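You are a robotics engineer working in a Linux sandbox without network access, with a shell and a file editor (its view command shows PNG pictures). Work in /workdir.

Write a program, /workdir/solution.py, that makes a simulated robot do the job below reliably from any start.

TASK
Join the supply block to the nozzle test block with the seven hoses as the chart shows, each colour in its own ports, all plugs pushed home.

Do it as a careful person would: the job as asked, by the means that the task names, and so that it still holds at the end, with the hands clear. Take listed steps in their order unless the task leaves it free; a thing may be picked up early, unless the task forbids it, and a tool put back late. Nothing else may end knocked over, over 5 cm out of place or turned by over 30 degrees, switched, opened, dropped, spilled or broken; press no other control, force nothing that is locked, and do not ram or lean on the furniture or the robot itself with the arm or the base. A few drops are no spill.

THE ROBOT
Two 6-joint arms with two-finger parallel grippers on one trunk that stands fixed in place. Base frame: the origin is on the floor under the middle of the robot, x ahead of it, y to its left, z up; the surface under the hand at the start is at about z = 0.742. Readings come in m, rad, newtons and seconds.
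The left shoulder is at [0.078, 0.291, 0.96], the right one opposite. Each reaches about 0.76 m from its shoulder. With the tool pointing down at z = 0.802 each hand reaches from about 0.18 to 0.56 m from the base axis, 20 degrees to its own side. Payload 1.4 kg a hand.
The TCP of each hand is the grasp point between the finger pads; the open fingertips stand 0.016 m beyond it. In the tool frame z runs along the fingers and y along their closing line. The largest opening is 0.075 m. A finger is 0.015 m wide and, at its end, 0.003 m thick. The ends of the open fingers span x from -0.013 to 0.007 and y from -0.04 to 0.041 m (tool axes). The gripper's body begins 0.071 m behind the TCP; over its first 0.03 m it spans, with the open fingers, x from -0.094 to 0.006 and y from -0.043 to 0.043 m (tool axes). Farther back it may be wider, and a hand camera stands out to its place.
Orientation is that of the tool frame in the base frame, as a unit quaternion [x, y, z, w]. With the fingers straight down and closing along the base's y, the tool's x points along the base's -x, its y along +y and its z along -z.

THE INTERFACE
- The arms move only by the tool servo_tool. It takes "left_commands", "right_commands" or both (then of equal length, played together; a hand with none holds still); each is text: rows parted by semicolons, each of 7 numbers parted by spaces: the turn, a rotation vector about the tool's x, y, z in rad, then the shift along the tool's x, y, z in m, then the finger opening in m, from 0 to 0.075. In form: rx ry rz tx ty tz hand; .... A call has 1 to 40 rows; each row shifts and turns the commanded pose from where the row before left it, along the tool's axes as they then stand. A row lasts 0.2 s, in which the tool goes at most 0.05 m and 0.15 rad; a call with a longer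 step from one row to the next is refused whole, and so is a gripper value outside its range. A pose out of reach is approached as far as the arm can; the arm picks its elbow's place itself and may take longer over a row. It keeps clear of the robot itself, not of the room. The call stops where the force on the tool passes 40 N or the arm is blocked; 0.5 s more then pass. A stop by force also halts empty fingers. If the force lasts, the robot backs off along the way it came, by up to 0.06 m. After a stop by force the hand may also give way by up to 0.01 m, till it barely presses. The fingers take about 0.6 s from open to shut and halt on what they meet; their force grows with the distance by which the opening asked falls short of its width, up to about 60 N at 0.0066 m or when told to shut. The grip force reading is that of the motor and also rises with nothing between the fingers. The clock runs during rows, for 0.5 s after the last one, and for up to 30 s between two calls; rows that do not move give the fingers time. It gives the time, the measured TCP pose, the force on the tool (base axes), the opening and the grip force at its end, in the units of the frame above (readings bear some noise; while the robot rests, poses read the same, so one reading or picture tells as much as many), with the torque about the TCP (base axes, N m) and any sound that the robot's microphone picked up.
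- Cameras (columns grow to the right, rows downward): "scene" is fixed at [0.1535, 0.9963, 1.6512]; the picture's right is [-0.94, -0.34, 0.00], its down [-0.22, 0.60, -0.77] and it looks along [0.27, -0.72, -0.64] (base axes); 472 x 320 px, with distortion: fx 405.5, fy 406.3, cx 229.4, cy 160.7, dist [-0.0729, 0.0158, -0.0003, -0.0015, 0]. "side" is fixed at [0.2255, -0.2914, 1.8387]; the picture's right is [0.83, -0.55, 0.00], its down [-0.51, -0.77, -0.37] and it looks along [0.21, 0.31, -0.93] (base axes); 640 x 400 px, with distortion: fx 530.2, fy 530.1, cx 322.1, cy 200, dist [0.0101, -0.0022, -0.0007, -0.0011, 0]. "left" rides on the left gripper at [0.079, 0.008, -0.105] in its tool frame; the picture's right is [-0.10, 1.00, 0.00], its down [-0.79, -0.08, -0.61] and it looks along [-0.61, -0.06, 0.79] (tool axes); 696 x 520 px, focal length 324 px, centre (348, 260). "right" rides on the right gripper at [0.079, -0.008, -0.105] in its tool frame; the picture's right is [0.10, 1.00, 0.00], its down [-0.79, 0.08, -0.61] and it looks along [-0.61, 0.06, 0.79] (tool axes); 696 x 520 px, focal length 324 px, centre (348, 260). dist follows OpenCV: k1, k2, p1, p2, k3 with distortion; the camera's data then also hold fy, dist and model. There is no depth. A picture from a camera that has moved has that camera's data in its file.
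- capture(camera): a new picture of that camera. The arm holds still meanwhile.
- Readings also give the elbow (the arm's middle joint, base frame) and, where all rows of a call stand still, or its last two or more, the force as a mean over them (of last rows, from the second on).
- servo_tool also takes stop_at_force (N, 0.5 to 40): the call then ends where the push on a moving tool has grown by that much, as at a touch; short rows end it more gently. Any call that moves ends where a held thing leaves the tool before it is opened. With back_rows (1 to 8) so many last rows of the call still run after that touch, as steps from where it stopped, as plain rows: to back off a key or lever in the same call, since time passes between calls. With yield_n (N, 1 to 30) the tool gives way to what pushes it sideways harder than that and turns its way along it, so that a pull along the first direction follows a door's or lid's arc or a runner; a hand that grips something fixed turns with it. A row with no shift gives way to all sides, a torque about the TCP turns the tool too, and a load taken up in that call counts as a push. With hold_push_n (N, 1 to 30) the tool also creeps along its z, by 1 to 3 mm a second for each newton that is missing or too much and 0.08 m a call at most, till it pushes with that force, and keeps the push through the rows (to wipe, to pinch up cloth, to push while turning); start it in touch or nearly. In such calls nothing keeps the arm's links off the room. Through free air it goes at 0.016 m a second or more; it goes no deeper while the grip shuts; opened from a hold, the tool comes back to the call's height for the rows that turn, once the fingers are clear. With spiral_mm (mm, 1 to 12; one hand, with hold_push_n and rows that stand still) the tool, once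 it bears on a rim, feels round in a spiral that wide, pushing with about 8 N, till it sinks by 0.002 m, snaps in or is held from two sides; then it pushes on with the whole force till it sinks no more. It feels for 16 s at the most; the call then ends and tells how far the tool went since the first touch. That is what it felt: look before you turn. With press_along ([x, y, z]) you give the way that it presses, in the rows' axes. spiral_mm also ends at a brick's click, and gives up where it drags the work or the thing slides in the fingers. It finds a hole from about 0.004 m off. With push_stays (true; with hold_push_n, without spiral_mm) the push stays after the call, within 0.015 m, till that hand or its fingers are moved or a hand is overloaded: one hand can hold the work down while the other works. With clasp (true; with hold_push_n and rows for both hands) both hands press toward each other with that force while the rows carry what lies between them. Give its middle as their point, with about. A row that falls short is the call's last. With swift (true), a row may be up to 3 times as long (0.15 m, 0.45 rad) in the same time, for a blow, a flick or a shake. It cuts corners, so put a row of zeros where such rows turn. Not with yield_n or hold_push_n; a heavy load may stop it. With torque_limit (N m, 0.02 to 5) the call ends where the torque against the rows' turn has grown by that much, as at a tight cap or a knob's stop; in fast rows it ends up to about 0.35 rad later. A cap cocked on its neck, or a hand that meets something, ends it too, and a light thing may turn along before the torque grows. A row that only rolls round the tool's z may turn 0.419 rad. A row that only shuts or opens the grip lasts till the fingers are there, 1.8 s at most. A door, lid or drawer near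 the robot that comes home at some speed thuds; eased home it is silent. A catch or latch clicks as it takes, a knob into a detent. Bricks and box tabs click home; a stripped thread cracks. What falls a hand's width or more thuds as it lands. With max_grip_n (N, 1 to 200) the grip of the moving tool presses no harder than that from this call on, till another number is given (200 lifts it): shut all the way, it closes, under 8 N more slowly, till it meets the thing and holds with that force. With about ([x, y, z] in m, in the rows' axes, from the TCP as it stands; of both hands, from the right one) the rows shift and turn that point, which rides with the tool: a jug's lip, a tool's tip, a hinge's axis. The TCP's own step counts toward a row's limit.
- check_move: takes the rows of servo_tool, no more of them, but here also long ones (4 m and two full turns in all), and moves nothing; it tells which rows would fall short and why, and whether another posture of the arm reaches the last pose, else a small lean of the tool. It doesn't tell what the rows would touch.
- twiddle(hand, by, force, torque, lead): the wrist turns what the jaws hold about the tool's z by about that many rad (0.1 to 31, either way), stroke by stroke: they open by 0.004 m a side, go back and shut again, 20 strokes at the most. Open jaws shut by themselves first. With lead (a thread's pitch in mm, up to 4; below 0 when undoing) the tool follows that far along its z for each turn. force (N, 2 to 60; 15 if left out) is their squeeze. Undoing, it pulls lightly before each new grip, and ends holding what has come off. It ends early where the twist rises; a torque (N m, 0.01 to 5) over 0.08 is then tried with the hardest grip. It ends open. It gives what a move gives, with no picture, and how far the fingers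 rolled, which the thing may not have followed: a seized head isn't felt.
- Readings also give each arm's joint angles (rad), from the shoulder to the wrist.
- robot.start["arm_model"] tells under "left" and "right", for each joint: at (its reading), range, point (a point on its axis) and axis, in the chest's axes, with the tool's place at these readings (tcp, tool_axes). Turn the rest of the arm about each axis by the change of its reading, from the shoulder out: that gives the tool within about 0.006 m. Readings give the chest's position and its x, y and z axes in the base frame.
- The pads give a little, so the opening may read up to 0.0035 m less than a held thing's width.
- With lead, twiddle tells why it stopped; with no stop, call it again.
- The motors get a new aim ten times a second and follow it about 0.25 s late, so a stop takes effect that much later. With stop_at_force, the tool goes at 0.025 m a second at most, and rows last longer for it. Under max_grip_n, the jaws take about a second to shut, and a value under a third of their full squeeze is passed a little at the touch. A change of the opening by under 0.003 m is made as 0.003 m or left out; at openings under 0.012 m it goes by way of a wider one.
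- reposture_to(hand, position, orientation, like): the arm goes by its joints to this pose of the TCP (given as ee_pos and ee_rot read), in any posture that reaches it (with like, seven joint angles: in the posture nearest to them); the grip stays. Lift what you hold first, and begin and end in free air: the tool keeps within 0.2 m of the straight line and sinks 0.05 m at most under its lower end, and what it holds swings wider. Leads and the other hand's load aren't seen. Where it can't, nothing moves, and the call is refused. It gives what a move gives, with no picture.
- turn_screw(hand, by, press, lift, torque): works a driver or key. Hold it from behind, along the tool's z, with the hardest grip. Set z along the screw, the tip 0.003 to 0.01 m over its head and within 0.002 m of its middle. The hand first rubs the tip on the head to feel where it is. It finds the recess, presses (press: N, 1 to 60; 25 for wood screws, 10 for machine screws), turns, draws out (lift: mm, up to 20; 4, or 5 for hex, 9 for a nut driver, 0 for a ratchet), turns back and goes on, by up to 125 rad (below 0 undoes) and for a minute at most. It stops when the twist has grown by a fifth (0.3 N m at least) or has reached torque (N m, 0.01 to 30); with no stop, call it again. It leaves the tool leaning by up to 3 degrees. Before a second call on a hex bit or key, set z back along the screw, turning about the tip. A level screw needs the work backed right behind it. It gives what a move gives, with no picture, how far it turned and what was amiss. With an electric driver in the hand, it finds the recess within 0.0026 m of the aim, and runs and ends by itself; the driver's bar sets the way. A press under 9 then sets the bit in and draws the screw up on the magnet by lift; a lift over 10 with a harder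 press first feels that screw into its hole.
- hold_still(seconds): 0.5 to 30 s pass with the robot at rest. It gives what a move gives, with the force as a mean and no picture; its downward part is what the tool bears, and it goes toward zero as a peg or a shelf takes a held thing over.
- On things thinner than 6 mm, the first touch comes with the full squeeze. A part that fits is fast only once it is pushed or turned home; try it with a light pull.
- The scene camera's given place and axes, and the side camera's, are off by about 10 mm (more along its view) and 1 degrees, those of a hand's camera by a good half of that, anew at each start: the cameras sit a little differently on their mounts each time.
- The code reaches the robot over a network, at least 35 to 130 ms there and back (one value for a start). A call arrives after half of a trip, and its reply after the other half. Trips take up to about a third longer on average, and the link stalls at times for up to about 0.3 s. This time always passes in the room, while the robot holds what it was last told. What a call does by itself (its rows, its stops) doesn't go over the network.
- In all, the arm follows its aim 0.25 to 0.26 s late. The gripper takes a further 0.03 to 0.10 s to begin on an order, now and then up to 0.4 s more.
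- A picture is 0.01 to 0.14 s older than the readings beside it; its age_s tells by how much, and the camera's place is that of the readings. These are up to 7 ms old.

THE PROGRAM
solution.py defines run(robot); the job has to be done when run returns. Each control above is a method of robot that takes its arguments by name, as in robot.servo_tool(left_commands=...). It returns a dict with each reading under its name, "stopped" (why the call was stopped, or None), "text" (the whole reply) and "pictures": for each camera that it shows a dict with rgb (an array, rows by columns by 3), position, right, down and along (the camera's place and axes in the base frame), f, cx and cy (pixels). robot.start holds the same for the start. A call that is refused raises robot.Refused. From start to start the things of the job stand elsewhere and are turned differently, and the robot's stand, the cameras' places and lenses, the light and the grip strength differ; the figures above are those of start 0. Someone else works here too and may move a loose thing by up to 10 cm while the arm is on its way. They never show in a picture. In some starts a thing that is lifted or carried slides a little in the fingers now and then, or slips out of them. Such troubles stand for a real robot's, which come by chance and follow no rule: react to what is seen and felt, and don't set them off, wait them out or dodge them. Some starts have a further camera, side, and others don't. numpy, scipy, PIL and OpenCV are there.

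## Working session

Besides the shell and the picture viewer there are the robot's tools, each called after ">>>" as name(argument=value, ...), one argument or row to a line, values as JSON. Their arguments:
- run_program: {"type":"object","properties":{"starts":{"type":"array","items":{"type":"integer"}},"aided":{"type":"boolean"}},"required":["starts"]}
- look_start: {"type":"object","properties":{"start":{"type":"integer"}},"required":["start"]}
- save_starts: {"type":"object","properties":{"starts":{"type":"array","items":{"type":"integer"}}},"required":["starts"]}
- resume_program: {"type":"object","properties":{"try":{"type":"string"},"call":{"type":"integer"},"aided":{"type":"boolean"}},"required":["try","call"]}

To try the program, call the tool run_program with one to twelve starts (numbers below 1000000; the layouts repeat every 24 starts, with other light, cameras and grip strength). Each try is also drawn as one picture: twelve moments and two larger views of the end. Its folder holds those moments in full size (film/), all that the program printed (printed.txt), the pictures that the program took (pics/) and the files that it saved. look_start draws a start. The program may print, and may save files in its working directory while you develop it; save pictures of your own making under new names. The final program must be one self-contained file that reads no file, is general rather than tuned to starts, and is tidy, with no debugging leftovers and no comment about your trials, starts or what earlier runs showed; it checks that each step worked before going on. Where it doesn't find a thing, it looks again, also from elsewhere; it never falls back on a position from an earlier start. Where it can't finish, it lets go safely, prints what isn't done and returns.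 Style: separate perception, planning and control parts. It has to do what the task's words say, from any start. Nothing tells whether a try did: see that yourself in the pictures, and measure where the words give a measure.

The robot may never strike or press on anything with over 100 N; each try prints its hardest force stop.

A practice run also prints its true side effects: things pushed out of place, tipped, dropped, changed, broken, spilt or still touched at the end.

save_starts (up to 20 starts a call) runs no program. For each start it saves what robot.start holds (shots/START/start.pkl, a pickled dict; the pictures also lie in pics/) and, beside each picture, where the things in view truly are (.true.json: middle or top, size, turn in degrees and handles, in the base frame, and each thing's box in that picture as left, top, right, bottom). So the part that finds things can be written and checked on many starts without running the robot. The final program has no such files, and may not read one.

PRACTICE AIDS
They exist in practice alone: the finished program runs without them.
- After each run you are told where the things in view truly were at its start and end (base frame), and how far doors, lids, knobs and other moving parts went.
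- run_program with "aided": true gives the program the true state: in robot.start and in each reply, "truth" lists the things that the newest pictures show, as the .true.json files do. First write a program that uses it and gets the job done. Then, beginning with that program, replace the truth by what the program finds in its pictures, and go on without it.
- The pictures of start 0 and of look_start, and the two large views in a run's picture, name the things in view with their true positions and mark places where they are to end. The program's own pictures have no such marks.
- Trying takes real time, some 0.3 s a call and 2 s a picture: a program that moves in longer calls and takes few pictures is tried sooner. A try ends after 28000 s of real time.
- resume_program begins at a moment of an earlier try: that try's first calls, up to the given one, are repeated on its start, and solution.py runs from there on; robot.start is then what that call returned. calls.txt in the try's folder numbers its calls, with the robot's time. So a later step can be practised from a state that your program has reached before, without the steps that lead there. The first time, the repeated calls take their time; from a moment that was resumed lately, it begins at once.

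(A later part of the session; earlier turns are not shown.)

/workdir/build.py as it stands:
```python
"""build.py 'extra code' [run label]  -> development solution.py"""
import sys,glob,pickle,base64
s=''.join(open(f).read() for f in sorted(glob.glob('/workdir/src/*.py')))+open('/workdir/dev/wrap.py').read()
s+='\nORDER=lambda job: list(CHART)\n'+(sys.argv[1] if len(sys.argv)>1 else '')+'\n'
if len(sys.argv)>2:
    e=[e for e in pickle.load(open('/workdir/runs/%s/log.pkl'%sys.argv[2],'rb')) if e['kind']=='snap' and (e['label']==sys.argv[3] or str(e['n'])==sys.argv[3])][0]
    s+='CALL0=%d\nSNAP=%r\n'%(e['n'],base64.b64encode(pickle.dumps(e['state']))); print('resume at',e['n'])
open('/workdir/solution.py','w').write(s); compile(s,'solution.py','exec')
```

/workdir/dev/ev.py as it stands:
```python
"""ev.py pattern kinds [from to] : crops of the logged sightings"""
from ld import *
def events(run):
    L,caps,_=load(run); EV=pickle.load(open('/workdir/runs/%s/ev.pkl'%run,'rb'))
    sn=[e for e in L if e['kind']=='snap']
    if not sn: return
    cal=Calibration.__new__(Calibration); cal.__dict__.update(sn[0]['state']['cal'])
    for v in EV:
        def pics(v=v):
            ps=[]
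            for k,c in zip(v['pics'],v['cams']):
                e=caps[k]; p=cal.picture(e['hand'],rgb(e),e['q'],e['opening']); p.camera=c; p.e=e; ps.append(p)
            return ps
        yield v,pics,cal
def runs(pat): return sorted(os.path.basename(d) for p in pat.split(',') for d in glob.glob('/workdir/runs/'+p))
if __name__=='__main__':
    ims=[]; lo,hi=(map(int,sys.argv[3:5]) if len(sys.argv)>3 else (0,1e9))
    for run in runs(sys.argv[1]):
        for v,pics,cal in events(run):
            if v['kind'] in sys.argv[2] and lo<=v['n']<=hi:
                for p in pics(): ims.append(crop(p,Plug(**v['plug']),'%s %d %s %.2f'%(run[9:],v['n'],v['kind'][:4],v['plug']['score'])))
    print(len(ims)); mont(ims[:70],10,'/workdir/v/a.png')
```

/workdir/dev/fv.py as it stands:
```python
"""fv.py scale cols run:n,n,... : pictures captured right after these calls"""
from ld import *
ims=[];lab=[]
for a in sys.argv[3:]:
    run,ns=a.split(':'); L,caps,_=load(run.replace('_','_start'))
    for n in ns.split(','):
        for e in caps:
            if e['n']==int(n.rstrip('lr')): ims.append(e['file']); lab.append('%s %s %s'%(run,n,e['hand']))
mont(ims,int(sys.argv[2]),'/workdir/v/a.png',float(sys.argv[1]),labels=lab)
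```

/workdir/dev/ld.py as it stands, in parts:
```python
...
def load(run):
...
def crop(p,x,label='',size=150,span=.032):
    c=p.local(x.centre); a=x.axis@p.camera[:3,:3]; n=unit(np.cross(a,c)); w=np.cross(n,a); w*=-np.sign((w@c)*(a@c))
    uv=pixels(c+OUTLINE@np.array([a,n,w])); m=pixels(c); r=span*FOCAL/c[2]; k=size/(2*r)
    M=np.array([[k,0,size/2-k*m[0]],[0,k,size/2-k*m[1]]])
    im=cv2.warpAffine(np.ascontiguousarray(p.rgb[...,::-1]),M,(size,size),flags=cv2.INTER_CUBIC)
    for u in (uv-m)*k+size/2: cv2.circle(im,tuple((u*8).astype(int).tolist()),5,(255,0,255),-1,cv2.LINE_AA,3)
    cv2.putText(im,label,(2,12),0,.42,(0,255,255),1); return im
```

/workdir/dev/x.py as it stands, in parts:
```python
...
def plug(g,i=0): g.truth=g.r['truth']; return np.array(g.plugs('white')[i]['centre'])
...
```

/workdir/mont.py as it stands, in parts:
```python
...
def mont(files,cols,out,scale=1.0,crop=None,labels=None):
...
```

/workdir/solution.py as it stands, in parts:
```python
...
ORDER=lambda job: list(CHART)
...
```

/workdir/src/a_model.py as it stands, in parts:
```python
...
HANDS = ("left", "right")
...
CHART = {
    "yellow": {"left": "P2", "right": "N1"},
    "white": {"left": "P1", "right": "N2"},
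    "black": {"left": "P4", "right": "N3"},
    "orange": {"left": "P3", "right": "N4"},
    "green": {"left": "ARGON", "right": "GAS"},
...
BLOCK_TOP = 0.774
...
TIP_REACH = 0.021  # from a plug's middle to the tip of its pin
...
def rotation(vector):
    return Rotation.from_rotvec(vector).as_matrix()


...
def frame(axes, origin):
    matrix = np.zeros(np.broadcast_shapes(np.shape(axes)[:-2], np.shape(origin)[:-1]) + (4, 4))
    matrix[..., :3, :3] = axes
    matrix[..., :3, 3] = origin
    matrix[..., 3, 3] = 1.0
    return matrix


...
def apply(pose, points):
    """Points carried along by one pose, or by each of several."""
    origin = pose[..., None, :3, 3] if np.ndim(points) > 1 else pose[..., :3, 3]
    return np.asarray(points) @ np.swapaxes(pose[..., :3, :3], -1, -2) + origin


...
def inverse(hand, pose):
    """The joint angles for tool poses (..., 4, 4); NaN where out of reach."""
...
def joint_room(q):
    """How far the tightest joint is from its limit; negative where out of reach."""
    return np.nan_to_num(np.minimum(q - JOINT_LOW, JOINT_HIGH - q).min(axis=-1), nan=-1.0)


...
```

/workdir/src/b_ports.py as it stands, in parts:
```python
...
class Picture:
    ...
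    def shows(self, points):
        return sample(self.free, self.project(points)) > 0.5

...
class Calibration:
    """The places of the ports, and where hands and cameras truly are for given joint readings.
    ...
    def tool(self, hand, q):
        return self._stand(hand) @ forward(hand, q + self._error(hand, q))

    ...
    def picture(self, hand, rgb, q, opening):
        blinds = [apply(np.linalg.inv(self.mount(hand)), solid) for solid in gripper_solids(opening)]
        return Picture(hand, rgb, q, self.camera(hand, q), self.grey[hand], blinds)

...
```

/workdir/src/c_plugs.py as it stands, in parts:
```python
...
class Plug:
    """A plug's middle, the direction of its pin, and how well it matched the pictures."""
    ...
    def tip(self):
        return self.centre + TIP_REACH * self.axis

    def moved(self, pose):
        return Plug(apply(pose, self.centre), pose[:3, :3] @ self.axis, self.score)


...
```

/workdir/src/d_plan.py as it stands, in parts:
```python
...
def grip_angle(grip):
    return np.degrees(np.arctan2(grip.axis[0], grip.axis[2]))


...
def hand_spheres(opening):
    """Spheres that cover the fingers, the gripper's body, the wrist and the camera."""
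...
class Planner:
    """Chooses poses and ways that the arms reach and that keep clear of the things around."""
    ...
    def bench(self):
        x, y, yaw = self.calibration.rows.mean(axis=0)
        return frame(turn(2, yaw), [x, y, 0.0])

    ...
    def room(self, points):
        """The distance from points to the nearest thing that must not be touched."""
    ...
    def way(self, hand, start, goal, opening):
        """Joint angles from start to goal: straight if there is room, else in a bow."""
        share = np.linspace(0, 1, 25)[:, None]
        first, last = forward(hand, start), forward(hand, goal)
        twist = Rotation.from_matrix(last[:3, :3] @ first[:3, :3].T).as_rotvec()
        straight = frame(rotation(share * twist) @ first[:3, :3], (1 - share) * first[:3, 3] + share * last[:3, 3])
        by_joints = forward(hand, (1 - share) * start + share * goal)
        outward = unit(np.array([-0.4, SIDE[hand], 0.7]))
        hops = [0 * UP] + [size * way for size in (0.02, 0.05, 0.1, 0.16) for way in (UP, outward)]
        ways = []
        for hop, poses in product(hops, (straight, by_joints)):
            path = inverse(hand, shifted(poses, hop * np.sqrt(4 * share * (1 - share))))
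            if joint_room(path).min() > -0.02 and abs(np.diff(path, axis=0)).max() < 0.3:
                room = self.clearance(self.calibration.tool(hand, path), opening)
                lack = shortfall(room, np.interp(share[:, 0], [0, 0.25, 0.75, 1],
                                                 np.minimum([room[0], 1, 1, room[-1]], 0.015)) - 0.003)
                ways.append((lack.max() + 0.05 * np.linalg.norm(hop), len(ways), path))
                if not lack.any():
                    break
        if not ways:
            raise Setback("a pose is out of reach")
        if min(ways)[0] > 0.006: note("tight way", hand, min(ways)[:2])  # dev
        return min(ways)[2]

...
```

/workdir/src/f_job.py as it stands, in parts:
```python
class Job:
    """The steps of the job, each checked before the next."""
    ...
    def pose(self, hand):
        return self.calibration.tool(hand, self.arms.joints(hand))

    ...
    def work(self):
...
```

```bash
cd /workdir/dev; export OMP_NUM_THREADS=1; cat > mock.py <<'E'
"""mock.py starts fail_rate [v] : dry run of the control flow with ideal arms and faked perception"""
import sys,glob,pickle,json,re,time,numpy as np
G={}
for f in sorted(glob.glob('/workdir/src/*.py')): exec(compile(open(f).read(),f,'exec'),G)
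globals().update({k:v for k,v in G.items() if not k.startswith('__')})
C=pickle.load(open('/workdir/dev/cal025.pkl','rb')); RATE=float(sys.argv[2]); V=len(sys.argv)>3
class Robot:
    class Refused(Exception): pass
    def __init__(s):
        s.pose={h:Job.REST[h].copy() for h in HANDS}; s.open={h:.075 for h in HANDS}; s.lost={h:False for h in HANDS}; s.t=0; s.start=s.r()
    def r(s,**kw):
        d=dict(t=s.t,stopped=None); d.update(kw)
        for h in HANDS:
            d[h+'_joint angles']=np.insert(inverse(h,s.pose[h]),2,0); d[h+'_ee_pos']=s.pose[h][:3,3]; d[h+'_ee_rot']=Rotation.from_matrix(s.pose[h][:3,:3]).as_quat()
            d[h+'_grip_width']=s.open[h] or (0 if s.lost[h] else .013); d[h+'_wrist_force']=[0,0,0]
        return d
    def servo_tool(s,**kw):
        for k,t in kw.items():
            if not k.endswith('commands'): continue
            h=k.split('_')[0]; rows=np.array([r.split() for r in t.split(';')],float); assert len(rows)<=40
            for r in rows:
                assert np.linalg.norm(r[:3])<=.15 and np.linalg.norm(r[3:6])<=.05
                s.pose[h]=s.pose[h]@frame(rotation(r[:3]),r[3:6]); s.open[h]=r[6]
                if not joint_room(inverse(h,s.pose[h]))>-.03: note('LIMIT',h,inverse(h,s.pose[h]).round(2))
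            s.lost[h]=(s.lost[h] or rng.random()<RATE/6) and not s.open[h]
        s.t+=.2*len(rows)+.6
        if rng.random()<RATE/10: return s.r(stopped='x')
        return s.r(**({'heard':'snap'} if sys._getframe(2).f_code.co_name in('plug_in','push_home') and len(rows)>=14 and rng.random()>4*RATE else {}))
    def hold_still(s,seconds): s.t+=seconds; return s.r()
    def capture(s,camera): return s.r(pictures={camera:{'rgb':np.zeros((520,696,3),np.uint8)}})
def note(*a):
    t=' '.join(map(str,a))
    m=re.search(r'(watch|best) cost ([\d.]+)',t)
    if V or re.search('tight|gaps|LIMIT',t) or (m and float(m[2])>2): print('t%.0f'%robot.t,LAB[0],t[:120])
LAB=['']
ok=lambda:0.6*(rng.random()>RATE)
def lying(picture,colour,floor):
    y=dict(white=.30,yellow=.26,orange=.21,black=.16,blue=-.16,red=-.2,green=-.25)[colour]
    ps=[Plug(apply(job.planner.bench,[x,y,.747]),np.array([np.sign(x),0,0]),ok()) for x in(-.11,.19)]
    return [p for p in ps if picture.shows(p.centre)]
def locate(pictures,colour,belief,discord):
    p=Plug(belief.plug.centre.copy(),belief.plug.axis,ok())
    if p.tip[2]<BLOCK_TOP:
        ports=job.calibration.ports; p.centre[:2]=ports[np.linalg.norm(ports-p.tip,axis=1).argmin()][:2]-TIP_REACH*p.axis[:2]
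    return p
G.update(note=note,seen=lambda*a,**k:0,keep=lambda*a:0,truth=lambda*a:'',snapshot=lambda j,l:LAB.__setitem__(0,l),ORDER=lambda j:list(CHART),
  lying_plugs=lying,fallen_plugs=lambda*a:[],is_painted=lambda*a:True,plugs_near=lambda p,c,b:[Plug(b.plug.centre,b.plug.axis,ok())],
  fit_plug=lambda p,c,g,*a:Plug(g.centre,g.axis,ok()),locate_plug=locate,anchor=lambda*a:5)
for k,s in enumerate(map(int,sys.argv[1].split(','))):
    rng=np.random.default_rng(s+100*k); robot=Robot(); job=Job(robot); t=time.time()
    cal=job.calibration=Calibration.__new__(Calibration); cal.__dict__.update(C[s]); cal.grey={h:np.ones(3) for h in HANDS}
    job.planner=Planner(cal,job.seated); job.work(); print(s,job.planner.bench[:2,3].round(2),'seated',len(job.seated),'t%.0f'%robot.t,'cpu %.0f'%(time.time()-t))
E
python3 mock.py 24,26,35 0 2>&1 | head -60 | cut -c1-170
```

```text
t87 hose white tight way left (np.float64(0.006605138120939764), 4)
24 [ 0.46 -0.  ] seated 14 t507 cpu 18
t82 hose white tight way left (np.float64(0.0069684295535890435), 5)
26 [ 0.36 -0.16] seated 14 t501 cpu 16
t86 hose white tight way left (np.float64(0.007894949869631868), 0)
t333 held green watch cost 2.10 0.0 -0.09 0.1 20.0 38
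t490 held red watch cost 2.34 -0.04 0.09 0.1 -20.0 31
35 [0.34 0.04] seated 14 t525 cpu 16
```

```bash
cd /workdir/dev; export OMP_NUM_THREADS=1; python3 mock.py 25,27,28 0.08 2>&1 | tail -12 | cut -c1-170; cd ..; sed -i 's/note("tight way", hand, min(ways)\[:2\])/note("tight way", hand, "%.3f %d" % min(ways)[:2])/; s/if min(ways)\[0\] > 0.006/if min(ways)[0] > 0.009/' src/d_plan.py; python3 build.py "TMAX=800"
```

```text
25 [ 0.46 -0.01] seated 1 t127 cpu 2
t385 hose orange best cost 102.64 left
27 [ 0.46 -0.01] seated 6 t532 cpu 13
28 [ 0.45 -0.  ] seated 1 t144 cpu 4
```

>>> run_program(
  starts=[40,41,42,45],
  aided=true,
)

```text
start 40: the program ran to its end; ended at 781 s after 472 calls; force stops 1, the hardest at 40 N; side effects: hs red a is still touched; picture: runs/030_start40/film.png
truly, at the start (base frame, m): white hose middle [0.506, 0.181, 0.744]; white hose plug middle [0.358, 0.18, 0.747], turned 90.0 degrees; white hose plug middle [0.655, 0.182, 0.747], turned 90.0 degrees; yellow hose middle [0.453, 0.148, 0.744]; yellow hose plug middle [0.305, 0.146, 0.747], turned 91.0 degrees; yellow hose plug middle [0.601, 0.149, 0.747], turned 91.0 degrees; orange hose middle [0.532, 0.111, 0.744]; orange hose plug middle [0.386, 0.086, 0.747], turned 100.0 degrees; orange hose plug middle [0.678, 0.137, 0.747], turned 100.0 degrees; black hose middle [0.503, 0.045, 0.744]; black hose plug middle [0.355, 0.048, 0.747], turned 89.0 degrees; black hose plug middle [0.651, 0.042, 0.747], turned 89.0 degrees; blue hose middle [0.466, -0.264, 0.744]; blue hose plug middle [0.317, -0.257, 0.747], turned 87.0 degrees; blue hose plug middle [0.614, -0.271, 0.747], turned 87.0 degrees; red hose middle [0.444, -0.315, 0.744]
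truly, at the end (base frame, m): white hose middle [0.549, -0.11, 0.862]; white hose plug middle [0.568, -0.042, 0.787], turned 6.0 degrees; white hose plug middle [0.532, -0.167, 0.787], turned -23.0 degrees; yellow hose middle [0.555, -0.111, 0.861]; yellow hose plug middle [0.532, -0.043, 0.787], turned 2.0 degrees; yellow hose plug middle [0.568, -0.167, 0.787], turned -21.0 degrees; orange hose middle [0.479, -0.108, 0.862]; orange hose plug middle [0.496, -0.042, 0.787], turned 21.0 degrees; orange hose plug middle [0.46, -0.166, 0.787], turned -26.0 degrees; black hose middle [0.483, -0.113, 0.861]; black hose plug middle [0.46, -0.043, 0.787], turned 21.0 degrees; black hose plug middle [0.496, -0.166, 0.787], turned -23.0 degrees; blue hose middle [0.409, -0.102, 0.862]; blue hose plug middle [0.388, -0.167, 0.787], turned 161.0 degrees; blue hose plug middle [0.424, -0.043, 0.787], turned 162.0 degrees; red hose middle [0.364, 0.056, 1.072]

start 41: the program ran to its end; ended at 702 s after 423 calls; force stops 0; side effects: hs red a is still touched; picture: runs/030_start41/film.png
truly, at the start (base frame, m): white hose middle [0.412, 0.185, 0.744]; white hose plug middle [0.264, 0.185, 0.747], turned 90.0 degrees; white hose plug middle [0.56, 0.185, 0.747], turned 90.0 degrees; yellow hose middle [0.471, 0.147, 0.744]; yellow hose plug middle [0.323, 0.148, 0.747], turned 90.0 degrees; yellow hose plug middle [0.62, 0.145, 0.747], turned 90.0 degrees; orange hose middle [0.425, 0.091, 0.744]; orange hose plug middle [0.277, 0.089, 0.747], turned 91.0 degrees; orange hose plug middle [0.573, 0.093, 0.747], turned 91.0 degrees; black hose middle [0.393, 0.036, 0.744]; black hose plug middle [0.244, 0.023, 0.747], turned 92.0 degrees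; black hose plug middle [0.54, 0.034, 0.747], turned 92.0 degrees; blue hose middle [0.43, -0.279, 0.744]; blue hose plug middle [0.282, -0.278, 0.747], turned 90.0 degrees; blue hose plug middle [0.578, -0.279, 0.747], turned 90.0 degrees; red hose middle [0.415, -0.311, 0.744]
truly, at the end (base frame, m): white hose middle [0.501, -0.109, 0.862]; white hose plug middle [0.518, -0.043, 0.787], turned 5.0 degrees; white hose plug middle [0.482, -0.167, 0.787], turned -23.0 degrees; yellow hose middle [0.506, -0.113, 0.861]; yellow hose plug middle [0.482, -0.043, 0.787], turned 1.0 degrees; yellow hose plug middle [0.518, -0.167, 0.787], turned -22.0 degrees; orange hose middle [0.43, -0.116, 0.86]; orange hose plug middle [0.446, -0.044, 0.787], turned 4.0 degrees; orange hose plug middle [0.41, -0.167, 0.787], turned -26.0 degrees; black hose middle [0.378, 0.041, 0.744]; black hose plug middle [0.228, 0.032, 0.747], turned 91.0 degrees; black hose plug middle [0.524, 0.03, 0.747], turned 89.0 degrees; blue hose middle [0.358, -0.101, 0.862]; blue hose plug middle [0.338, -0.167, 0.787], turned 160.0 degrees; blue hose plug middle [0.374, -0.043, 0.787], turned 153.0 degrees; red hose middle [0.366, 0.055, 1.072]

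start 42: the program ran to its end; ended at 800 s after 501 calls; force stops 0; side effects: hs green a is still touched; picture: runs/030_start42/film.png
truly, at the start (base frame, m): white hose middle [0.444, 0.224, 0.744]; white hose plug middle [0.296, 0.222, 0.747], turned 91.0 degrees; white hose plug middle [0.592, 0.225, 0.747], turned 91.0 degrees; yellow hose middle [0.476, 0.18, 0.744]; yellow hose plug middle [0.328, 0.182, 0.747], turned 89.0 degrees; yellow hose plug middle [0.624, 0.178, 0.747], turned 89.0 degrees; orange hose middle [0.49, 0.136, 0.744]; orange hose plug middle [0.342, 0.136, 0.747], turned 90.0 degrees; orange hose plug middle [0.639, 0.136, 0.747], turned 90.0 degrees; black hose middle [0.458, 0.091, 0.744]; black hose plug middle [0.31, 0.1, 0.747], turned 87.0 degrees; black hose plug middle [0.606, 0.083, 0.747], turned 87.0 degrees; blue hose middle [0.555, -0.225, 0.744]; blue hose plug middle [0.409, -0.199, 0.747], turned 80.0 degrees; blue hose plug middle [0.701, -0.252, 0.747], turned 80.0 degrees; red hose middle [0.436, -0.255, 0.744]
truly, at the end (base frame, m): white hose middle [0.555, -0.059, 0.862]; white hose plug middle [0.568, 0.008, 0.787], turned 25.0 degrees; white hose plug middle [0.532, -0.117, 0.787], turned -24.0 degrees; yellow hose middle [0.555, -0.062, 0.861]; yellow hose plug middle [0.532, 0.008, 0.787], turned 3.0 degrees; yellow hose plug middle [0.568, -0.117, 0.787], turned -23.0 degrees; orange hose middle [0.48, -0.056, 0.862]; orange hose plug middle [0.496, 0.007, 0.787], turned 13.0 degrees; orange hose plug middle [0.46, -0.117, 0.787], turned -20.0 degrees; black hose middle [0.477, -0.052, 0.862]; black hose plug middle [0.496, -0.117, 0.787], turned -172.0 degrees; black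 hose plug middle [0.46, 0.008, 0.787], turned 163.0 degrees; blue hose middle [0.555, -0.225, 0.744]; blue hose plug middle [0.409, -0.199, 0.747], turned 80.0 degrees; blue hose plug middle [0.701, -0.252, 0.747], turned 80.0 degrees; red hose middle [0.436, -0.255, 0.744]

start 45: the program ran to its end; ended at 768 s after 478 calls; force stops 1, the hardest at 40 N; side effects: hs red a is still touched; hs red b is still touched; hs red hose is still touched; picture: runs/030_start45/film.png
truly, at the start (base frame, m): white hose middle [0.462, 0.335, 0.744]; white hose plug middle [0.314, 0.335, 0.747], turned 90.0 degrees; white hose plug middle [0.61, 0.335, 0.747], turned 90.0 degrees; yellow hose middle [0.467, 0.288, 0.744]; yellow hose plug middle [0.319, 0.289, 0.747], turned 89.0 degrees; yellow hose plug middle [0.616, 0.286, 0.747], turned 89.0 degrees; orange hose middle [0.476, 0.248, 0.744]; orange hose plug middle [0.328, 0.256, 0.747], turned 87.0 degrees; orange hose plug middle [0.624, 0.239, 0.747], turned 87.0 degrees; black hose middle [0.454, 0.196, 0.744]; black hose plug middle [0.306, 0.179, 0.747], turned 100.0 degrees; black hose plug middle [0.602, 0.205, 0.747], turned 93.0 degrees; blue hose middle [0.467, -0.113, 0.744]; blue hose plug middle [0.319, -0.106, 0.747], turned 87.0 degrees; blue hose plug middle [0.615, -0.12, 0.747], turned 87.0 degrees; red hose middle [0.446, -0.152, 0.744]
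truly, at the end (base frame, m): white hose middle [0.551, 0.039, 0.862]; white hose plug middle [0.568, 0.108, 0.787], turned 9.0 degrees; white hose plug middle [0.532, -0.017, 0.787], turned -24.0 degrees; yellow hose middle [0.555, 0.037, 0.86]; yellow hose plug middle [0.568, -0.017, 0.787], turned -22.0 degrees; orange hose middle [0.482, 0.043, 0.862]; orange hose plug middle [0.496, 0.108, 0.787], turned 22.0 degrees; orange hose plug middle [0.46, -0.017, 0.787], turned -21.0 degrees; black hose middle [0.481, 0.045, 0.862]; black hose plug middle [0.46, 0.108, 0.787], turned 0.0 degrees; black hose plug middle [0.496, -0.017, 0.787], turned -23.0 degrees; blue hose middle [0.41, 0.047, 0.862]; blue hose plug middle [0.388, -0.017, 0.787], turned 158.0 degrees; blue hose plug middle [0.424, 0.107, 0.787], turned 158.0 degrees; red hose middle [0.374, 0.026, 1.104]; red hose plug middle [0.349, 0.015, 0.961], turned 137.0 degrees
```

```bash
cd /workdir; cat > dev/sm.py <<'E'
"""sm.py pattern : one line per hose"""
import sys,glob,re
short={'no longer':'gone','did not close':'noclose','not found within':'nohose','hanging plug was not':'nohang','lost from':'lost','kept moving':'flees','not seen':'unseen','did not snap':'nosnap','slipped':'slip','out of reach':'reach','stopped':'STOP',"can't be":'unreach'}
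for d in sorted(sum((glob.glob('/workdir/runs/'+p) for p in sys.argv[1].split(',')),[])):
    o=d.split('/')[-1]+':'
    for l in open(d+'/out.txt'):
        m=re.match(r'\[(\d+) t(\d+)\] (.*)',l)
        if not m:
            if l.startswith('END') or 'Error' in l or l.startswith('Not'): o+=' | '+l.strip()[:80]
            continue
        n,t,x=m.groups()
        if x.startswith('===== hose'): o+=' | %s@%s '%(x.split()[2],n)
        elif x.startswith('SETBACK'): o+=' <%s@%s> '%(next((v for k,v in short.items() if k in x),x[8:30]),n)
        elif x.startswith('pick'): o+='p'
        elif x.startswith('hanging'): o+='h'
        elif x.startswith('plug in'): o+=x.split()[2][0].upper()
        elif x.startswith('nudge'): o+='.'
        elif x.startswith('stroke'): o+='!'
        elif x.startswith('unplugged'): o+='U'
        elif x.startswith('tight'): o+='~'
        elif '!!' in x:
            if 'pop' in x: o+=' POP@%s '%n
            if 'thud' in x: o+=' THUD@%s '%n
            if 'stopped' in x: o+='(b)' if 'blocked' in x else '(f)'
    print(o)
E
python3 dev/sm.py '030*'
```

```text
030_start40: | yellow@54 phL.(b)!R.! | white@98 phL...(b)!R.! | black@150 phL....!R.(f)! | orange@209 phL.!R.! | green@253 phL.!R...! | blue@305 p <noclose@314> p <noclose@330> p <noclose@346> phL.!R..! | red@400 ph <noclose@425> h <noclose@439> hh <nohang@458> h <nohang@464> h <nohang@470>  | END t781 real 1815 cpu 69 calls 472
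030_start41: | yellow@54 phL.!R.! | white@98 phL.(b)!R.! | black@140 p <noclose@149> p <noclose@168> p <noclose@187> p <noclose@206> p(f) <STOP@226>  | orange@229 phL..!R.! | green@278 phL.!R.! | blue@320 phL.!R.! | red@362 ph <lost@385> hh <nohang@403> h <nohang@409> h <nohang@415> h <nohang@421>  | END t702 real 1539 cpu 64 calls 423
030_start42: | yellow@54 phL.!R.! | white@100 phL.(b)!.....(b)!..(b)!..(b)! <nosnap@177> hL....(b)!...(b)!.(b)!..(b)! <nosnap@248> h <lost@259> hL.(b)!R.! | black@292 p <noclose@301> p <noclose@317> phhL.!R.! | orange@378 phL..!.!..!.! <nosnap@440> hL.!R..! | green@481 ph | if s.t-s.t0>globals().get('TMAX',1e9): raise SystemError('time limit') | SystemError: time limit | END t800 real 2009 cpu 76 calls 501
030_start45: | yellow@54 phL.!R.(b)! | white@96 phL.(b)!......(b)!R.(b)! | black@169 phhL.!R.! | orange@223 phL.!..!.!.! <nosnap@275> hL.!R.(f)! | green@311 phL..!R.! | blue@358 phL.!R.! | red@400 ph <noclose@423> h <noclose@435> h <noclose@447> h <noclose@459> h <noclose@475>  | END t768 real 1904 cpu 65 calls 478
```

```bash
cd /workdir; cat > dev/lg.sh <<'E'
#!/bin/bash
# lg.sh run from to [pattern]
awk -v a=$2 -v b=$3 '{n=substr($1,2)+0; if(n>=a&&n<=b)print}' /workdir/runs/${1/_/_start}/out.txt | grep -E "${4:-.}" | sed -E 's/ +/ /g; s/\[ /[/g; s/ t[0-9]+\]/]/' | cut -c1-${5:-140}
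E
chmod +x dev/lg.sh; dev/lg.sh 030_45 408 447 'hanging|near|held' 100; echo; dev/lg.sh 030_40 408 460 'hanging|near|held' 100; cd dev; python3 fv.py 0.55 4 030_45:416,417,419,423 030_40:416,421,425,457
```

```text
[412] held red 0.46 w 0.0126 angle -74 [3.2 0.1 11.6] 
[418] hanging red 0.54 off [5.4 -13. -16.7] [-0.02 -0.01 -1. ] T[367 7 953] tilt 2 d[8.4 -0. -6.7]
[420] near red 0.79 angle 54 short -1.3 [-5.6 -2.5 -5.9] [0.03 -0.04 -1. ] T[373 4 953] tilt 3 d[0.4
[423] held red 0.20 w 0.0324 angle 53 [1.6 -4.5 4.2] T[363 5 961] tilt 3 d[7.2 10.5 -1.5]
[430] hanging red 0.55 off [5.3 -11.7 -10.7] [-0.08 0.03 -1. ] T[364 9 959] tilt 1 d[11.3 -0.7 -6.7]
[432] near red 0.77 angle 54 short 1.7 [-5. 3.2 -1.7] [0.01 -0. -1. ] T[378 -1 961] tilt 2 d[0.8 5.2
[435] held red 0.07 w 0.0315 angle 53 [1.7 0.4 13.1] T[370 0 973] tilt 5 d[9.6 2. -14.4]
[442] hanging red 0.55 off [-1.4 -8. -11.9] [-0.11 0.01 -0.99] T[359 12 957] tilt 5 d[9.6 -0. -5.9]
[444] near red 0.77 angle 54 short -2.4 [-3.2 -5. -5.6] [-0.07 -0.02 -1. ] T[362 10 957] tilt 4 d[2.
[447] held red 0.05 w 0.0333 angle 53 [2.2 -0.3 9.6] T[352 15 964] tilt 9 d[10.8 4.1 -7.9]

[412] held red 0.43 w 0.0129 angle -75 [2.4 0.2 11.6] 
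[418] hanging red 0.47 off [5.3 -19.1 -15.6] [-0.09 0.07 -0.99] 
[420] near red 0.75 angle 54 short 8.8 [-14.7 14. 0.4] [0.09 0.05 -1. ] 
[422] near red 0.81 angle 59 short 0.7 [0.7 -7.2 1.3] [0.08 0.04 -1. ] 
[425] held red 0.51 w 0.0333 angle 58 [-1.9 -9.1 9.6] 
[432] hanging red 0.47 off [0.3 -12.8 -11.9] [-0.11 0.08 -0.99] 
[434] near red 0.75 angle 54 short 9.0 [-14.5 14.8 0.8] [0.07 0.05 -1. ] 
[436] near red 0.79 angle 59 short 0.6 [1. -2.4 1.3] [0.08 0.05 -1. ] 
[439] held red 0.49 w 0.0333 angle 58 [-2.4 -9.2 10.1] 
[446] hanging red 0.46 off [-3.5 -10.8 -10.4] [0.03 -0.04 -1. ] 
[448] near red 0.81 angle 54 short -2.5 [-0.1 -1.6 -3.1] [0.01 -0.03 -1. ] 
[451] held red 0.59 w 0.0129 angle 54 [2.4 -0.2 11. ] 
[458] hanging red 0.18 off [-6.5 -9.6 5.1] [0.13 -0.36 -0.93] 
[458] SETBACK the hanging plug was not found
```

View /workdir/v/a.png

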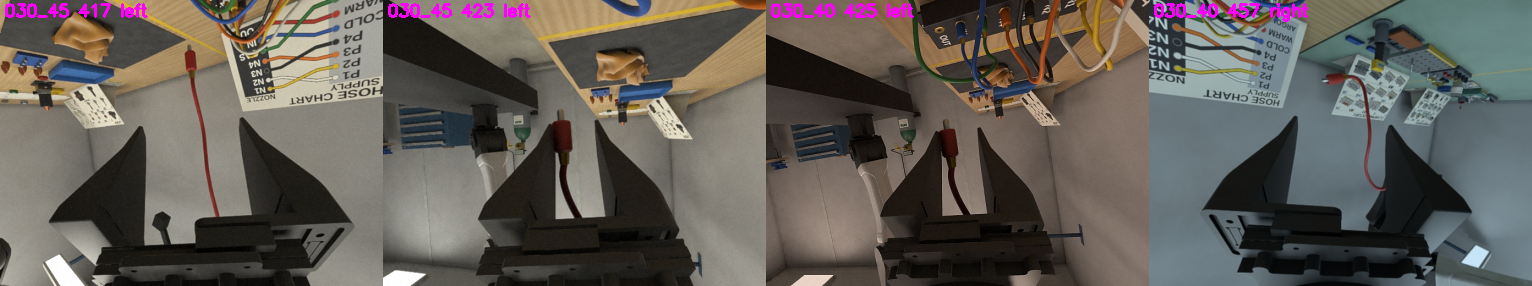

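```bash
cd /workdir; dev/lg.sh 030_40 400 412 'lying|best|pick' 100;  dev/lg.sh 030_45 400 412 'lying|best|pick' 100; dev/lg.sh 030_41 362 403 'lying|best|pick|near|held|hang' 100; cd dev; cat > t.py <<'E'
from ev import *
ims=[]
def cut(run,n,x0,y0,x1,y1,k):
    L,caps,_=load(run); e=[e for e in caps if e['n']==n][0]
    return cv2.resize(cv2.imread(e['file'])[y0:y1,x0:x1][::-1,::-1],(500,500),interpolation=cv2.INTER_CUBIC)
ims=[cut('030_start45',423,200,170,550,520,1),cut('030_start40',457,200,80,550,430,1),cut('030_start40',403,100,0,600,500,1)]
mont([np.clip(255*(i/255.)**.6,0,255).astype(np.uint8) for i in ims],3,'/workdir/v/a.png')
E
python3 t.py
```

```text
[403] lying red 0.57 [0.59 -0.318 0.746] 
[403] best cost 2.00 right
[406] lying red 0.66 [0.592 -0.318 0.746] 
[406] best cost 2.00 right
[410] pick right angle -75 open 0.028 cost 2.00 [2.4 0.8 9.7] roll -0.00
[403] lying red 0.54 [0.597 -0.154 0.746] 
[403] best cost 3.08 right
[406] lying red 0.68 [0.598 -0.154 0.747] 
[406] best cost 2.69 right
[410] pick right angle -74 open 0.028 cost 2.21 [2.2 0.1 11. ] roll 0.14
[365] lying red 0.51 [0.564 -0.314 0.746] 
[365] best cost 5.86 right
[368] lying red 0.62 [0.566 -0.314 0.746] 
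[368] best cost 4.37 right
[371] lying red 0.64 [0.564 -0.312 0.746] 
[371] best cost 3.77 right
[375] pick right angle -70 open 0.028 cost 3.50 [5.3 1.3 13.4] roll -0.28
[377] held red 0.49 w 0.0121 angle -70 [6.9 0.1 13.3] 
[383] hanging red 0.43 off [-2.6 -12.4 -12.8] [-0.27 0.16 -0.95] 
[385] SETBACK the hanging plug was lost from sight
[391] hanging red 0.46 off [-5.6 -5.7 -5.5] [0.16 -0.12 -0.98] 
[393] near red 0.76 angle 54 short -1.0 [-1.7 -1.9 -2.4] [-0.01 -0.09 -1. ] 
[396] held red 0.58 w 0.0123 angle 54 [3.1 -0.1 13. ] 
[403] hanging red 0.15 off [0.9 3.2 -0.4] [0.17 -0.26 -0.95] 
[403] SETBACK the hanging plug was not found
```

View /workdir/v/a.png

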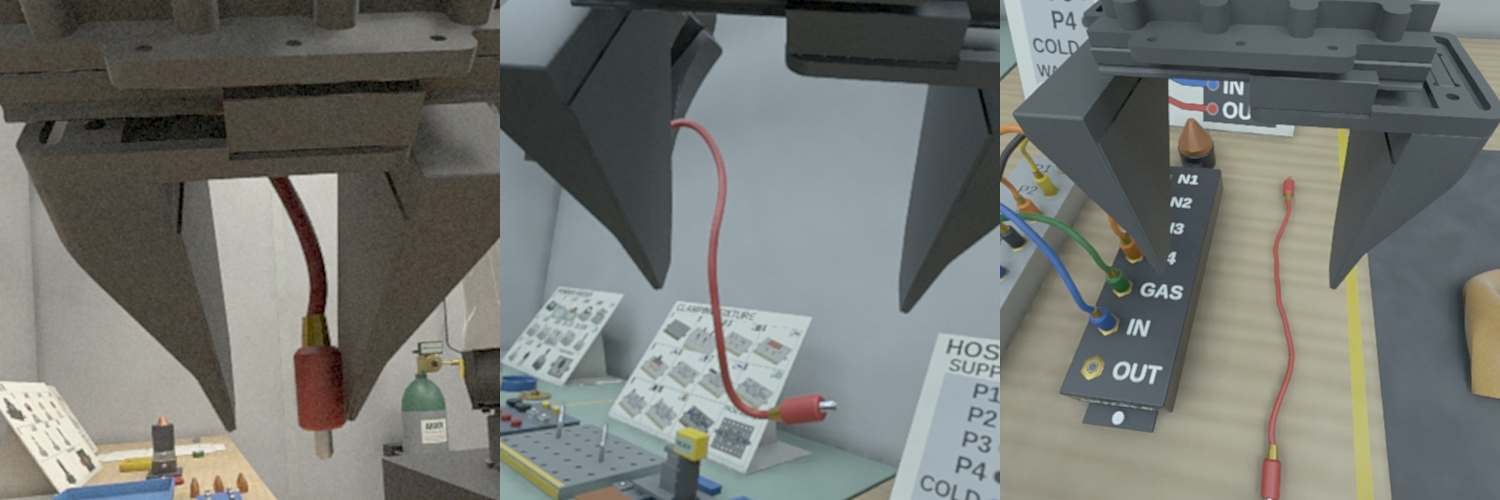

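```bash
cd /workdir; dev/lg.sh 030_40 305 362 'pick|held|close' 118;  dev/lg.sh 030_41 140 226 'pick|held|close b' 118; dev/lg.sh 030_42 292 352 'pick|held|close b|hanging' 118; cd dev;  cat > t.py <<'E'
from ev import *
ims=[]
for run,lo,hi in (('030_start40',305,346),('030_start41',140,206),('030_start42',292,335)):
  for v,pics,cal in events(run):
    if v['kind'] in('close','held') and lo<=v['n']<=hi: ims.append(crop(pics()[0],Plug(**v['plug']),'%s %d'%(run[9:],v['n']),span=.05))
mont(ims,10,'/workdir/v/a.png')
E
python3 t.py
```

```text
[310] close blue 0.75 T[317 -257 747] tilt 90 d[-2.3 0. 0.1]
[312] pick right angle 56 open 0.028 cost 0.15 [-4.8 -1.7 27. ] roll 0.14
[314] held blue 0.27 w 0.0000 angle 56 [-4. -0.4 27.1] T[317 -254 747] tilt 90 d[-2.4 -0.7 -1.7]
[314] SETBACK the fingers did not close on the plug
[326] close blue 0.76 T[317 -257 747] tilt 90 d[-2.5 -1.3 -0.2]
[328] pick right angle 55 open 0.019 cost 0.15 [-5.8 -2.2 25.2] roll 0.14
[330] held blue 0.21 w 0.0000 angle 55 [-5.4 0.2 26.1] T[317 -255 747] tilt 90 d[-2.7 0. -1.6]
[330] SETBACK the fingers did not close on the plug
[342] close blue 0.77 T[317 -258 747] tilt 90 d[-2.5 -0.8 0. ]
[344] pick right angle 56 open 0.028 cost 0.15 [-3.8 -2.4 25.5] roll 0.14
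[346] held blue 0.28 w 0.0000 angle 56 [-2.6 -4.4 25.6] T[317 -253 747] tilt 90 d[-2.2 -2.7 0.1]
[346] SETBACK the fingers did not close on the plug
[358] close blue 0.73 T[313 -300 747] tilt 90 d[-2. -1.7 -0.9]
[360] pick right angle 56 open 0.019 cost 0.15 [0.6 -1. 15.3] roll 0.14
[362] held blue 0.54 w 0.0129 angle 56 [1.7 0.1 12.3] T[313 -299 747] tilt 91 d[-1.6 -2.6 2.4]
[145] close black 0.76 T[244 23 747] tilt 90 d[-1.5 0.9 0.4]
[147] pick left angle 80 open 0.028 cost 1.33 [1.4 1.8 16.6] roll -0.00
[149] held black 0.51 w 0.0113 angle 80 [-0.9 -0.4 17.9] T[243 25 747] tilt 90 d[-1.5 -0.6 -0. ]
[164] close black 0.75 T[244 24 747] tilt 90 d[-1.6 2.7 0.2]
[166] pick left angle 59 open 0.019 cost 0.86 [-13.6 10.6 27.7] roll -0.28
[168] held black 0.01 w 0.0000 angle 59 [-11.8 0.6 28.6] T[244 22 747] tilt 90 d[1.6 -11.7 -8.2]
[183] close black 0.77 T[234 52 747] tilt 90 d[-0.8 0.9 1.5]
[185] pick left angle 57 open 0.028 cost 0.23 [-6.5 2.6 24.1] roll -0.14
[187] held black 0.14 w 0.0000 angle 57 [-6. 5.1 27.5] T[233 50 747] tilt 90 d[-2. -0.1 -3.7]
[202] close black 0.76 T[233 53 747] tilt 90 d[-1.2 -0.1 1.5]
[204] pick left angle 57 open 0.019 cost 0.23 [-4.6 3.9 23.3] roll -0.14
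[206] held black 0.16 w 0.0000 angle 57 [-5.7 0.3 26.3] T[233 49 747] tilt 90 d[-2. 0.4 -2.2]
[221] close black 0.73 T[233 54 747] tilt 90 d[0.2 -0.1 -1. ]
[223] pick right angle 80 open 0.028 cost 1.02 [0.5 0.4 11.7] roll 0.00
[225] held black 0.56 w 0.0131 angle 80 [2.3 0.3 11.9] T[233 55 748] tilt 90 d[-1. -0.1 -1.7]
[226] !! stopped in row 5 (right hand): the held thing left the tool; the commanded pose is now the measured one {}
[226] SETBACK the arm was stopped (stopped in row 5 (right hand): the held thing left the tool; the commanded pose is 
[297] close black 0.74 T[310 100 747] tilt 90 d[-18.6 -5.1 0.1]
[299] pick left angle 57 open 0.028 cost 0.23 [-6.7 1.3 24. ] roll -0.14
[301] held black 0.18 w 0.0000 angle 57 [-4.7 -0.3 25.1] T[309 94 747] tilt 90 d[-19.3 -3.7 -1.4]
[313] close black 0.76 T[309 96 747] tilt 90 d[-18.2 -3.7 0.3]
[315] pick left angle 55 open 0.019 cost 0.15 [-7.4 4.6 24.4] roll -0.14
[317] held black 0.03 w 0.0000 angle 55 [-5.8 1.1 24.9] T[309 96 747] tilt 90 d[-18.9 -13.5 1.1]
[329] close black 0.66 T[309 96 747] tilt 90 d[-18. -2.1 -1.5]
[331] pick right angle 92 open 0.028 cost 1.07 [2.6 -0.2 9.8] roll 0.00
[333] held black 0.42 w 0.0132 angle 92 [1.7 0.1 6.4] T[310 98 748] tilt 90 d[-17.6 -2.7 1.4]
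[339] hanging black 0.72 off [9.7 8.7 0.9] [-0.01 0.15 -0.99] T[396 32 965] tilt 9 d[-16.3 -3.3 -1.1]
[344] held black 0.58 w 0.0120 angle 53 [2.5 -0.3 11.1] T[397 33 965] tilt 9 d[-19.4 -4.5 -0.8]
[351] hanging black 0.64 off [-11.6 10.2 15. ] [0.01 0.05 -1. ] T[377 -5 980] tilt 4 d[-18.6 -4.8 -2. ]
```

View /workdir/v/a.png

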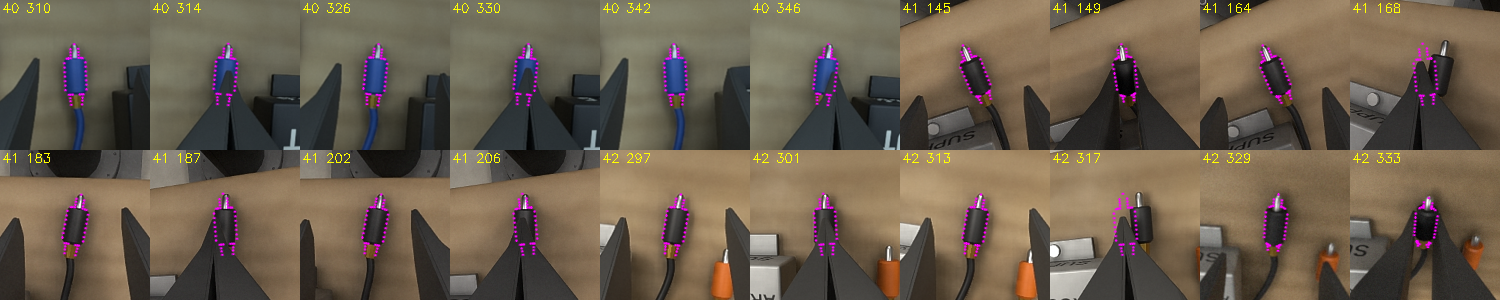

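```bash
cd /workdir/dev; export OMP_NUM_THREADS=1; cat > t.py <<'E'
from ev import *
for run in runs('030*,028*'):
  for v,pics,cal in events(run):
    if v['kind']=='held' and v['plug']['centre'][2]<0.76:
        p=pics()[0]; P=Planner(cal,{}); pose=cal.tool(p.hand,p.joints); pts,r=hand_spheres(0.028); room=P.room(apply(pose,pts))-r; room[pts[:,2]>-.01]=1
        g=Plug(**v['belief']['plug']).moved(np.linalg.inv(pose))
        if room.min()>0.012 and g.centre[2]<0.017: continue
        e=apply(np.linalg.inv(pose)@P.bench,np.array([[x,.126*np.sign(apply(np.linalg.inv(P.bench),pose[:3,3])[1]),.774] for x in np.linspace(-.13,.13,261)]))
        e=e[abs(e[:,2]+.09).argmin()]
        print(run[9:],v['n'],'z%.0f a%.0f'%(g.centre[2]*1e3,grip_angle(g)),'room %.0f'%(room.min()*1e3),(pts[room.argmin()]*1e3).round(),'edge',(e*1e3).round(),'at',(apply(np.linalg.inv(P.bench),pose[:3,3])*1e3).round())
E
python3 t.py | head -30; python3 fv.py 0.6 3 030_40:314 030_42:301 030_41:187
```

```text
40 107 z14 a56 room 9 [ -94.   45. -100.] edge [-125. -139.  -90.] at [-93. 285. 757.]
40 159 z17 a59 room 10 [  6. -27. -16.] edge [-129.  -73.  -90.] at [-98. 154. 762.]
40 262 z17 a57 room 17 [-31.  19. -15.] edge [-99. 105. -90.] at [ -76. -242.  763.]
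40 314 z27 a56 room 8 [-18.  22. -15.] edge [-156.   35.  -90.] at [-133. -153.  770.]
40 330 z25 a55 room 8 [-18.  22. -15.] edge [-159.   36.  -90.] at [-135. -153.  770.]
40 346 z25 a56 room 4 [-42.  20. -25.] edge [-161.   26.  -90.] at [-133. -150.  771.]
40 362 z15 a56 room 8 [-94.  45. -71.] edge [-142.   35.  -90.] at [-139. -196.  759.]
41 63 z18 a56 room 7 [ -94.   45. -100.] edge [-100. -144.  -90.] at [-81. 253. 762.]
41 149 z17 a80 room 7 [-31. -14. -15.] edge [-280.   65.  -66.] at [-165.  130.  765.]
41 168 z28 a59 room -7 [-31. -19. -15.] edge [-138.  -57.  -90.] at [-159.  127.  767.]
41 187 z24 a57 room 8 [-54. -21. -35.] edge [-151.  -27.  -90.] at [-169.  155.  770.]
41 206 z23 a57 room 12 [-54. -21. -35.] edge [-154.  -32.  -90.] at [-170.  158.  770.]
41 225 z12 a80 room 7 [-42. -20. -25.] edge [-298.   13.  -67.] at [-173.  160.  758.]
41 329 z15 a55 room 8 [-94.  45. -71.] edge [-139.   49.  -90.] at [-123. -174.  760.]
41 377 z13 a-70 room 1 [-94. -22. -71.] edge [126. 112. -90.] at [ 155. -205.  761.]
42 301 z24 a57 room 8 [-18. -22. -15.] edge [-153.  -41.  -90.] at [-144.  153.  769.]
42 317 z24 a55 room -1 [-31. -19. -15.] edge [-157.  -12.  -90.] at [-145.  144.  772.]
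42 333 z10 a92 room 5 [-18. -22. -15.] edge [-20. -27. -17.] at [-149.  153.  756.]
42 390 z15 a56 room 11 [-31. -19. -15.] edge [-96. -69. -90.] at [-114.  191.  757.]
42 490 z12 a56 room 12 [-31.  19. -15.] edge [-95. 122. -90.] at [ -96. -239.  758.]
45 178 z18 a105 room 9 [-31. -19. -15.] edge [-26. -12.  -7.] at [-155.  134.  760.]
45 320 z15 a60 room 12 [-31. -19. -15.] edge [-158.  169.  -62.] at [ -74. -251.  761.]
45 367 z15 a57 room 5 [ -6.  25. -15.] edge [-118.   57.  -90.] at [-133. -151.  760.]
45 412 z11 a-74 room 12 [-94.  45. -71.] edge [237.  26. -90.] at [ 135. -204.  758.]
```

View /workdir/v/a.png

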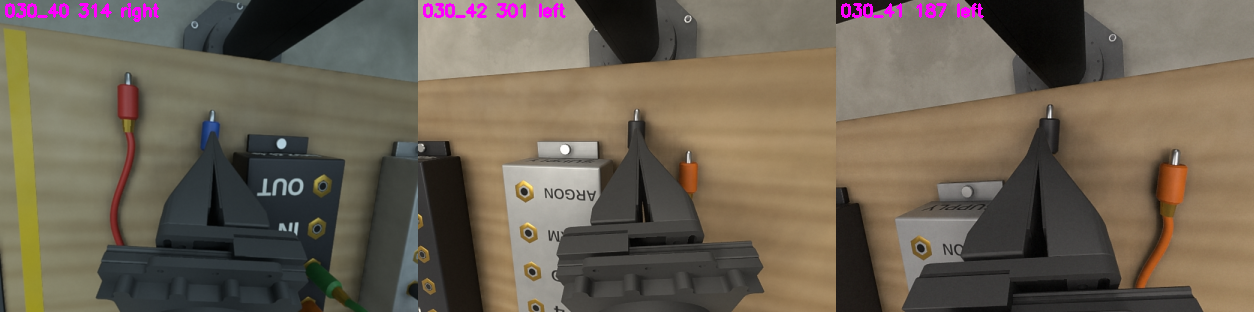

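```bash
cd /workdir/dev; export OMP_NUM_THREADS=1; cat > t.py <<'E'
from ev import *
for run in runs('030_start4[012]'):
  L=load(run)[0]
  for v,pics,cal in events(run):
    if v['kind']=='held' and v['plug']['centre'][2]<0.76:
        p=pics()[0]; P=Planner(cal,{}); pose=cal.tool(p.hand,p.joints)
        e=[e for e in L if e['n']==v['n']-2 and 'r' in e][0]
        print(run[9:],v['n'],'z%.0f'%(pose[2,3]*1e3),'a%.1f roll %.1f'%(np.degrees(np.arctan2(-pose[2,2],pose[2,0])),np.degrees(pose[2,1])),'axz %.2f'%v['belief']['plug']['axis'][2],e['r'][p.hand+'_wrist_force'],e['r'][p.hand+'_wrist_torque'],(apply(np.linalg.inv(P.bench)@pose,[[-.094,s*.043,-.071] for s in(-1,1)])*1e3).round().astype(int).ravel())
E
python3 t.py | head -30
```

```text
40 63 z757 a55.7 roll -0.0 axz -0.00 [-2.7, 0.6, 4.7] [0.06, -0.12, -0.07] [-30 208 763 -30 294 763]
40 107 z757 a60.5 roll 0.1 axz -0.08 [-4.7, 0.7, 4.8] [-0.02, -0.08, -0.03] [ 16 226 773  28 311 773]
40 159 z762 a55.7 roll -8.3 axz 0.05 [-4.3, 1.4, 2.3] [0.1, -0.22, -0.05] [ 27 145 774   4 227 761]
40 218 z760 a59.3 roll -8.3 axz -0.04 [-1.2, 1.5, 5.0] [0.13, -0.04, -0.1] [ 57 194 779  24 273 766]
40 262 z763 a58.9 roll -7.9 axz -0.04 [-2.5, -0.7, 3.7] [0.06, -0.13, 0.0] [  43 -275  781   38 -190  769]
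40 314 z770 a59.4 roll 9.0 axz -0.05 [-0.3, -1.5, 9.5] [0.15, -1.11, -0.12] [ -18 -202  777  -14 -117  790]
40 330 z770 a60.0 roll 8.0 axz -0.08 [-3.1, -1.4, 9.3] [0.2, -1.12, -0.12] [ -21 -203  779  -17 -118  791]
40 346 z771 a60.4 roll 9.4 axz -0.08 [-3.8, -1.0, 8.8] [0.21, -1.05, -0.17] [ -16 -196  779  -15 -111  793]
40 362 z759 a61.1 roll 8.0 axz -0.09 [-1.6, -0.2, 5.6] [-0.03, -0.07, 0.02] [ -15 -213  770  -34 -130  782]
40 412 z756 a107.1 roll -0.1 axz 0.04 [-2.8, 0.3, 4.4] [0.08, -0.02, 0.01] [ 204 -251  851  202 -165  851]
41 63 z762 a53.5 roll 0.5 axz 0.04 [-1.3, 0.4, 4.7] [0.1, -0.23, -0.06] [ 41 224 763  31 310 763]
41 107 z759 a56.2 roll 0.2 axz 0.00 [-0.8, 0.2, 3.7] [0.05, -0.02, -0.02] [-22 238 765 -15 323 765]
41 149 z765 a78.5 roll 0.2 axz 0.03 [-0.7, 1.3, 4.8] [-0.11, -0.27, 0.02] [-72  63 815 -52 146 816]
41 168 z767 a52.8 roll -18.2 axz 0.10 [-0.8, 6.9, 11.8] [0.0, -0.44, 0.19] [-35 127 781 -61 204 753]
41 187 z770 a58.9 roll -9.6 axz -0.03 [-4.2, 5.2, 11.9] [-0.32, -1.21, 0.32] [-53 113 790 -52 198 775]
41 206 z770 a59.4 roll -8.5 axz -0.04 [-3.4, 3.9, 10.3] [-0.28, -1.21, 0.3] [-53 118 790 -53 203 777]
41 225 z758 a80.4 roll -0.1 axz -0.01 [-0.8, -0.6, 4.0] [0.12, -0.15, -0.05] [-76 101 812 -63 186 812]
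41 238 z758 a55.1 roll 0.1 axz 0.02 [-1.1, 1.1, 4.2] [0.0, -0.1, -0.08] [-23 168 763 -10 253 763]
41 287 z759 a58.6 roll -0.2 axz -0.04 [-2.7, -0.3, 4.1] [-0.07, -0.1, -0.01] [  35 -297  771   35 -211  770]
41 329 z760 a59.6 roll 8.0 axz -0.07 [-0.3, -0.3, 5.8] [-0.08, -0.13, 0.0] [  -5 -218  767   -6 -133  779]
41 377 z761 a108.1 roll -15.9 axz -0.03 [-2.7, 0.0, 2.5] [0.08, 0.02, 0.05] [ 224 -201  865  203 -122  842]
42 63 z757 a56.9 roll -0.1 axz -0.01 [-3.9, 0.5, 7.2] [0.07, -0.05, 0.01] [ -8 191 765  -6 277 765]
42 109 z757 a58.6 roll -0.0 axz -0.05 [-0.3, -0.4, 4.0] [-0.05, -0.06, 0.01] [-41 236 769 -42 322 769]
42 301 z769 a59.0 roll -8.9 axz -0.04 [-3.9, 3.1, 9.2] [-0.22, -0.98, 0.28] [-25 122 788 -31 206 775]
42 317 z772 a60.0 roll -10.2 axz -0.08 [-3.1, 3.6, 9.4] [-0.22, -1.02, 0.22] [-29 100 794 -27 185 779]
42 333 z756 a92.2 roll 0.3 axz 0.00 [-0.1, -0.2, 2.7] [-0.05, 0.01, -0.05] [-59 108 830 -57 194 831]
42 390 z757 a54.1 roll 0.0 axz 0.03 [-2.7, 0.6, 3.9] [0.03, -0.08, -0.02] [  5 151 759   2 237 759]
42 490 z758 a53.8 roll -0.3 axz 0.03 [-3.3, 0.4, 3.6] [-0.01, -0.01, -0.01] [  18 -290  760   24 -204  760]
```

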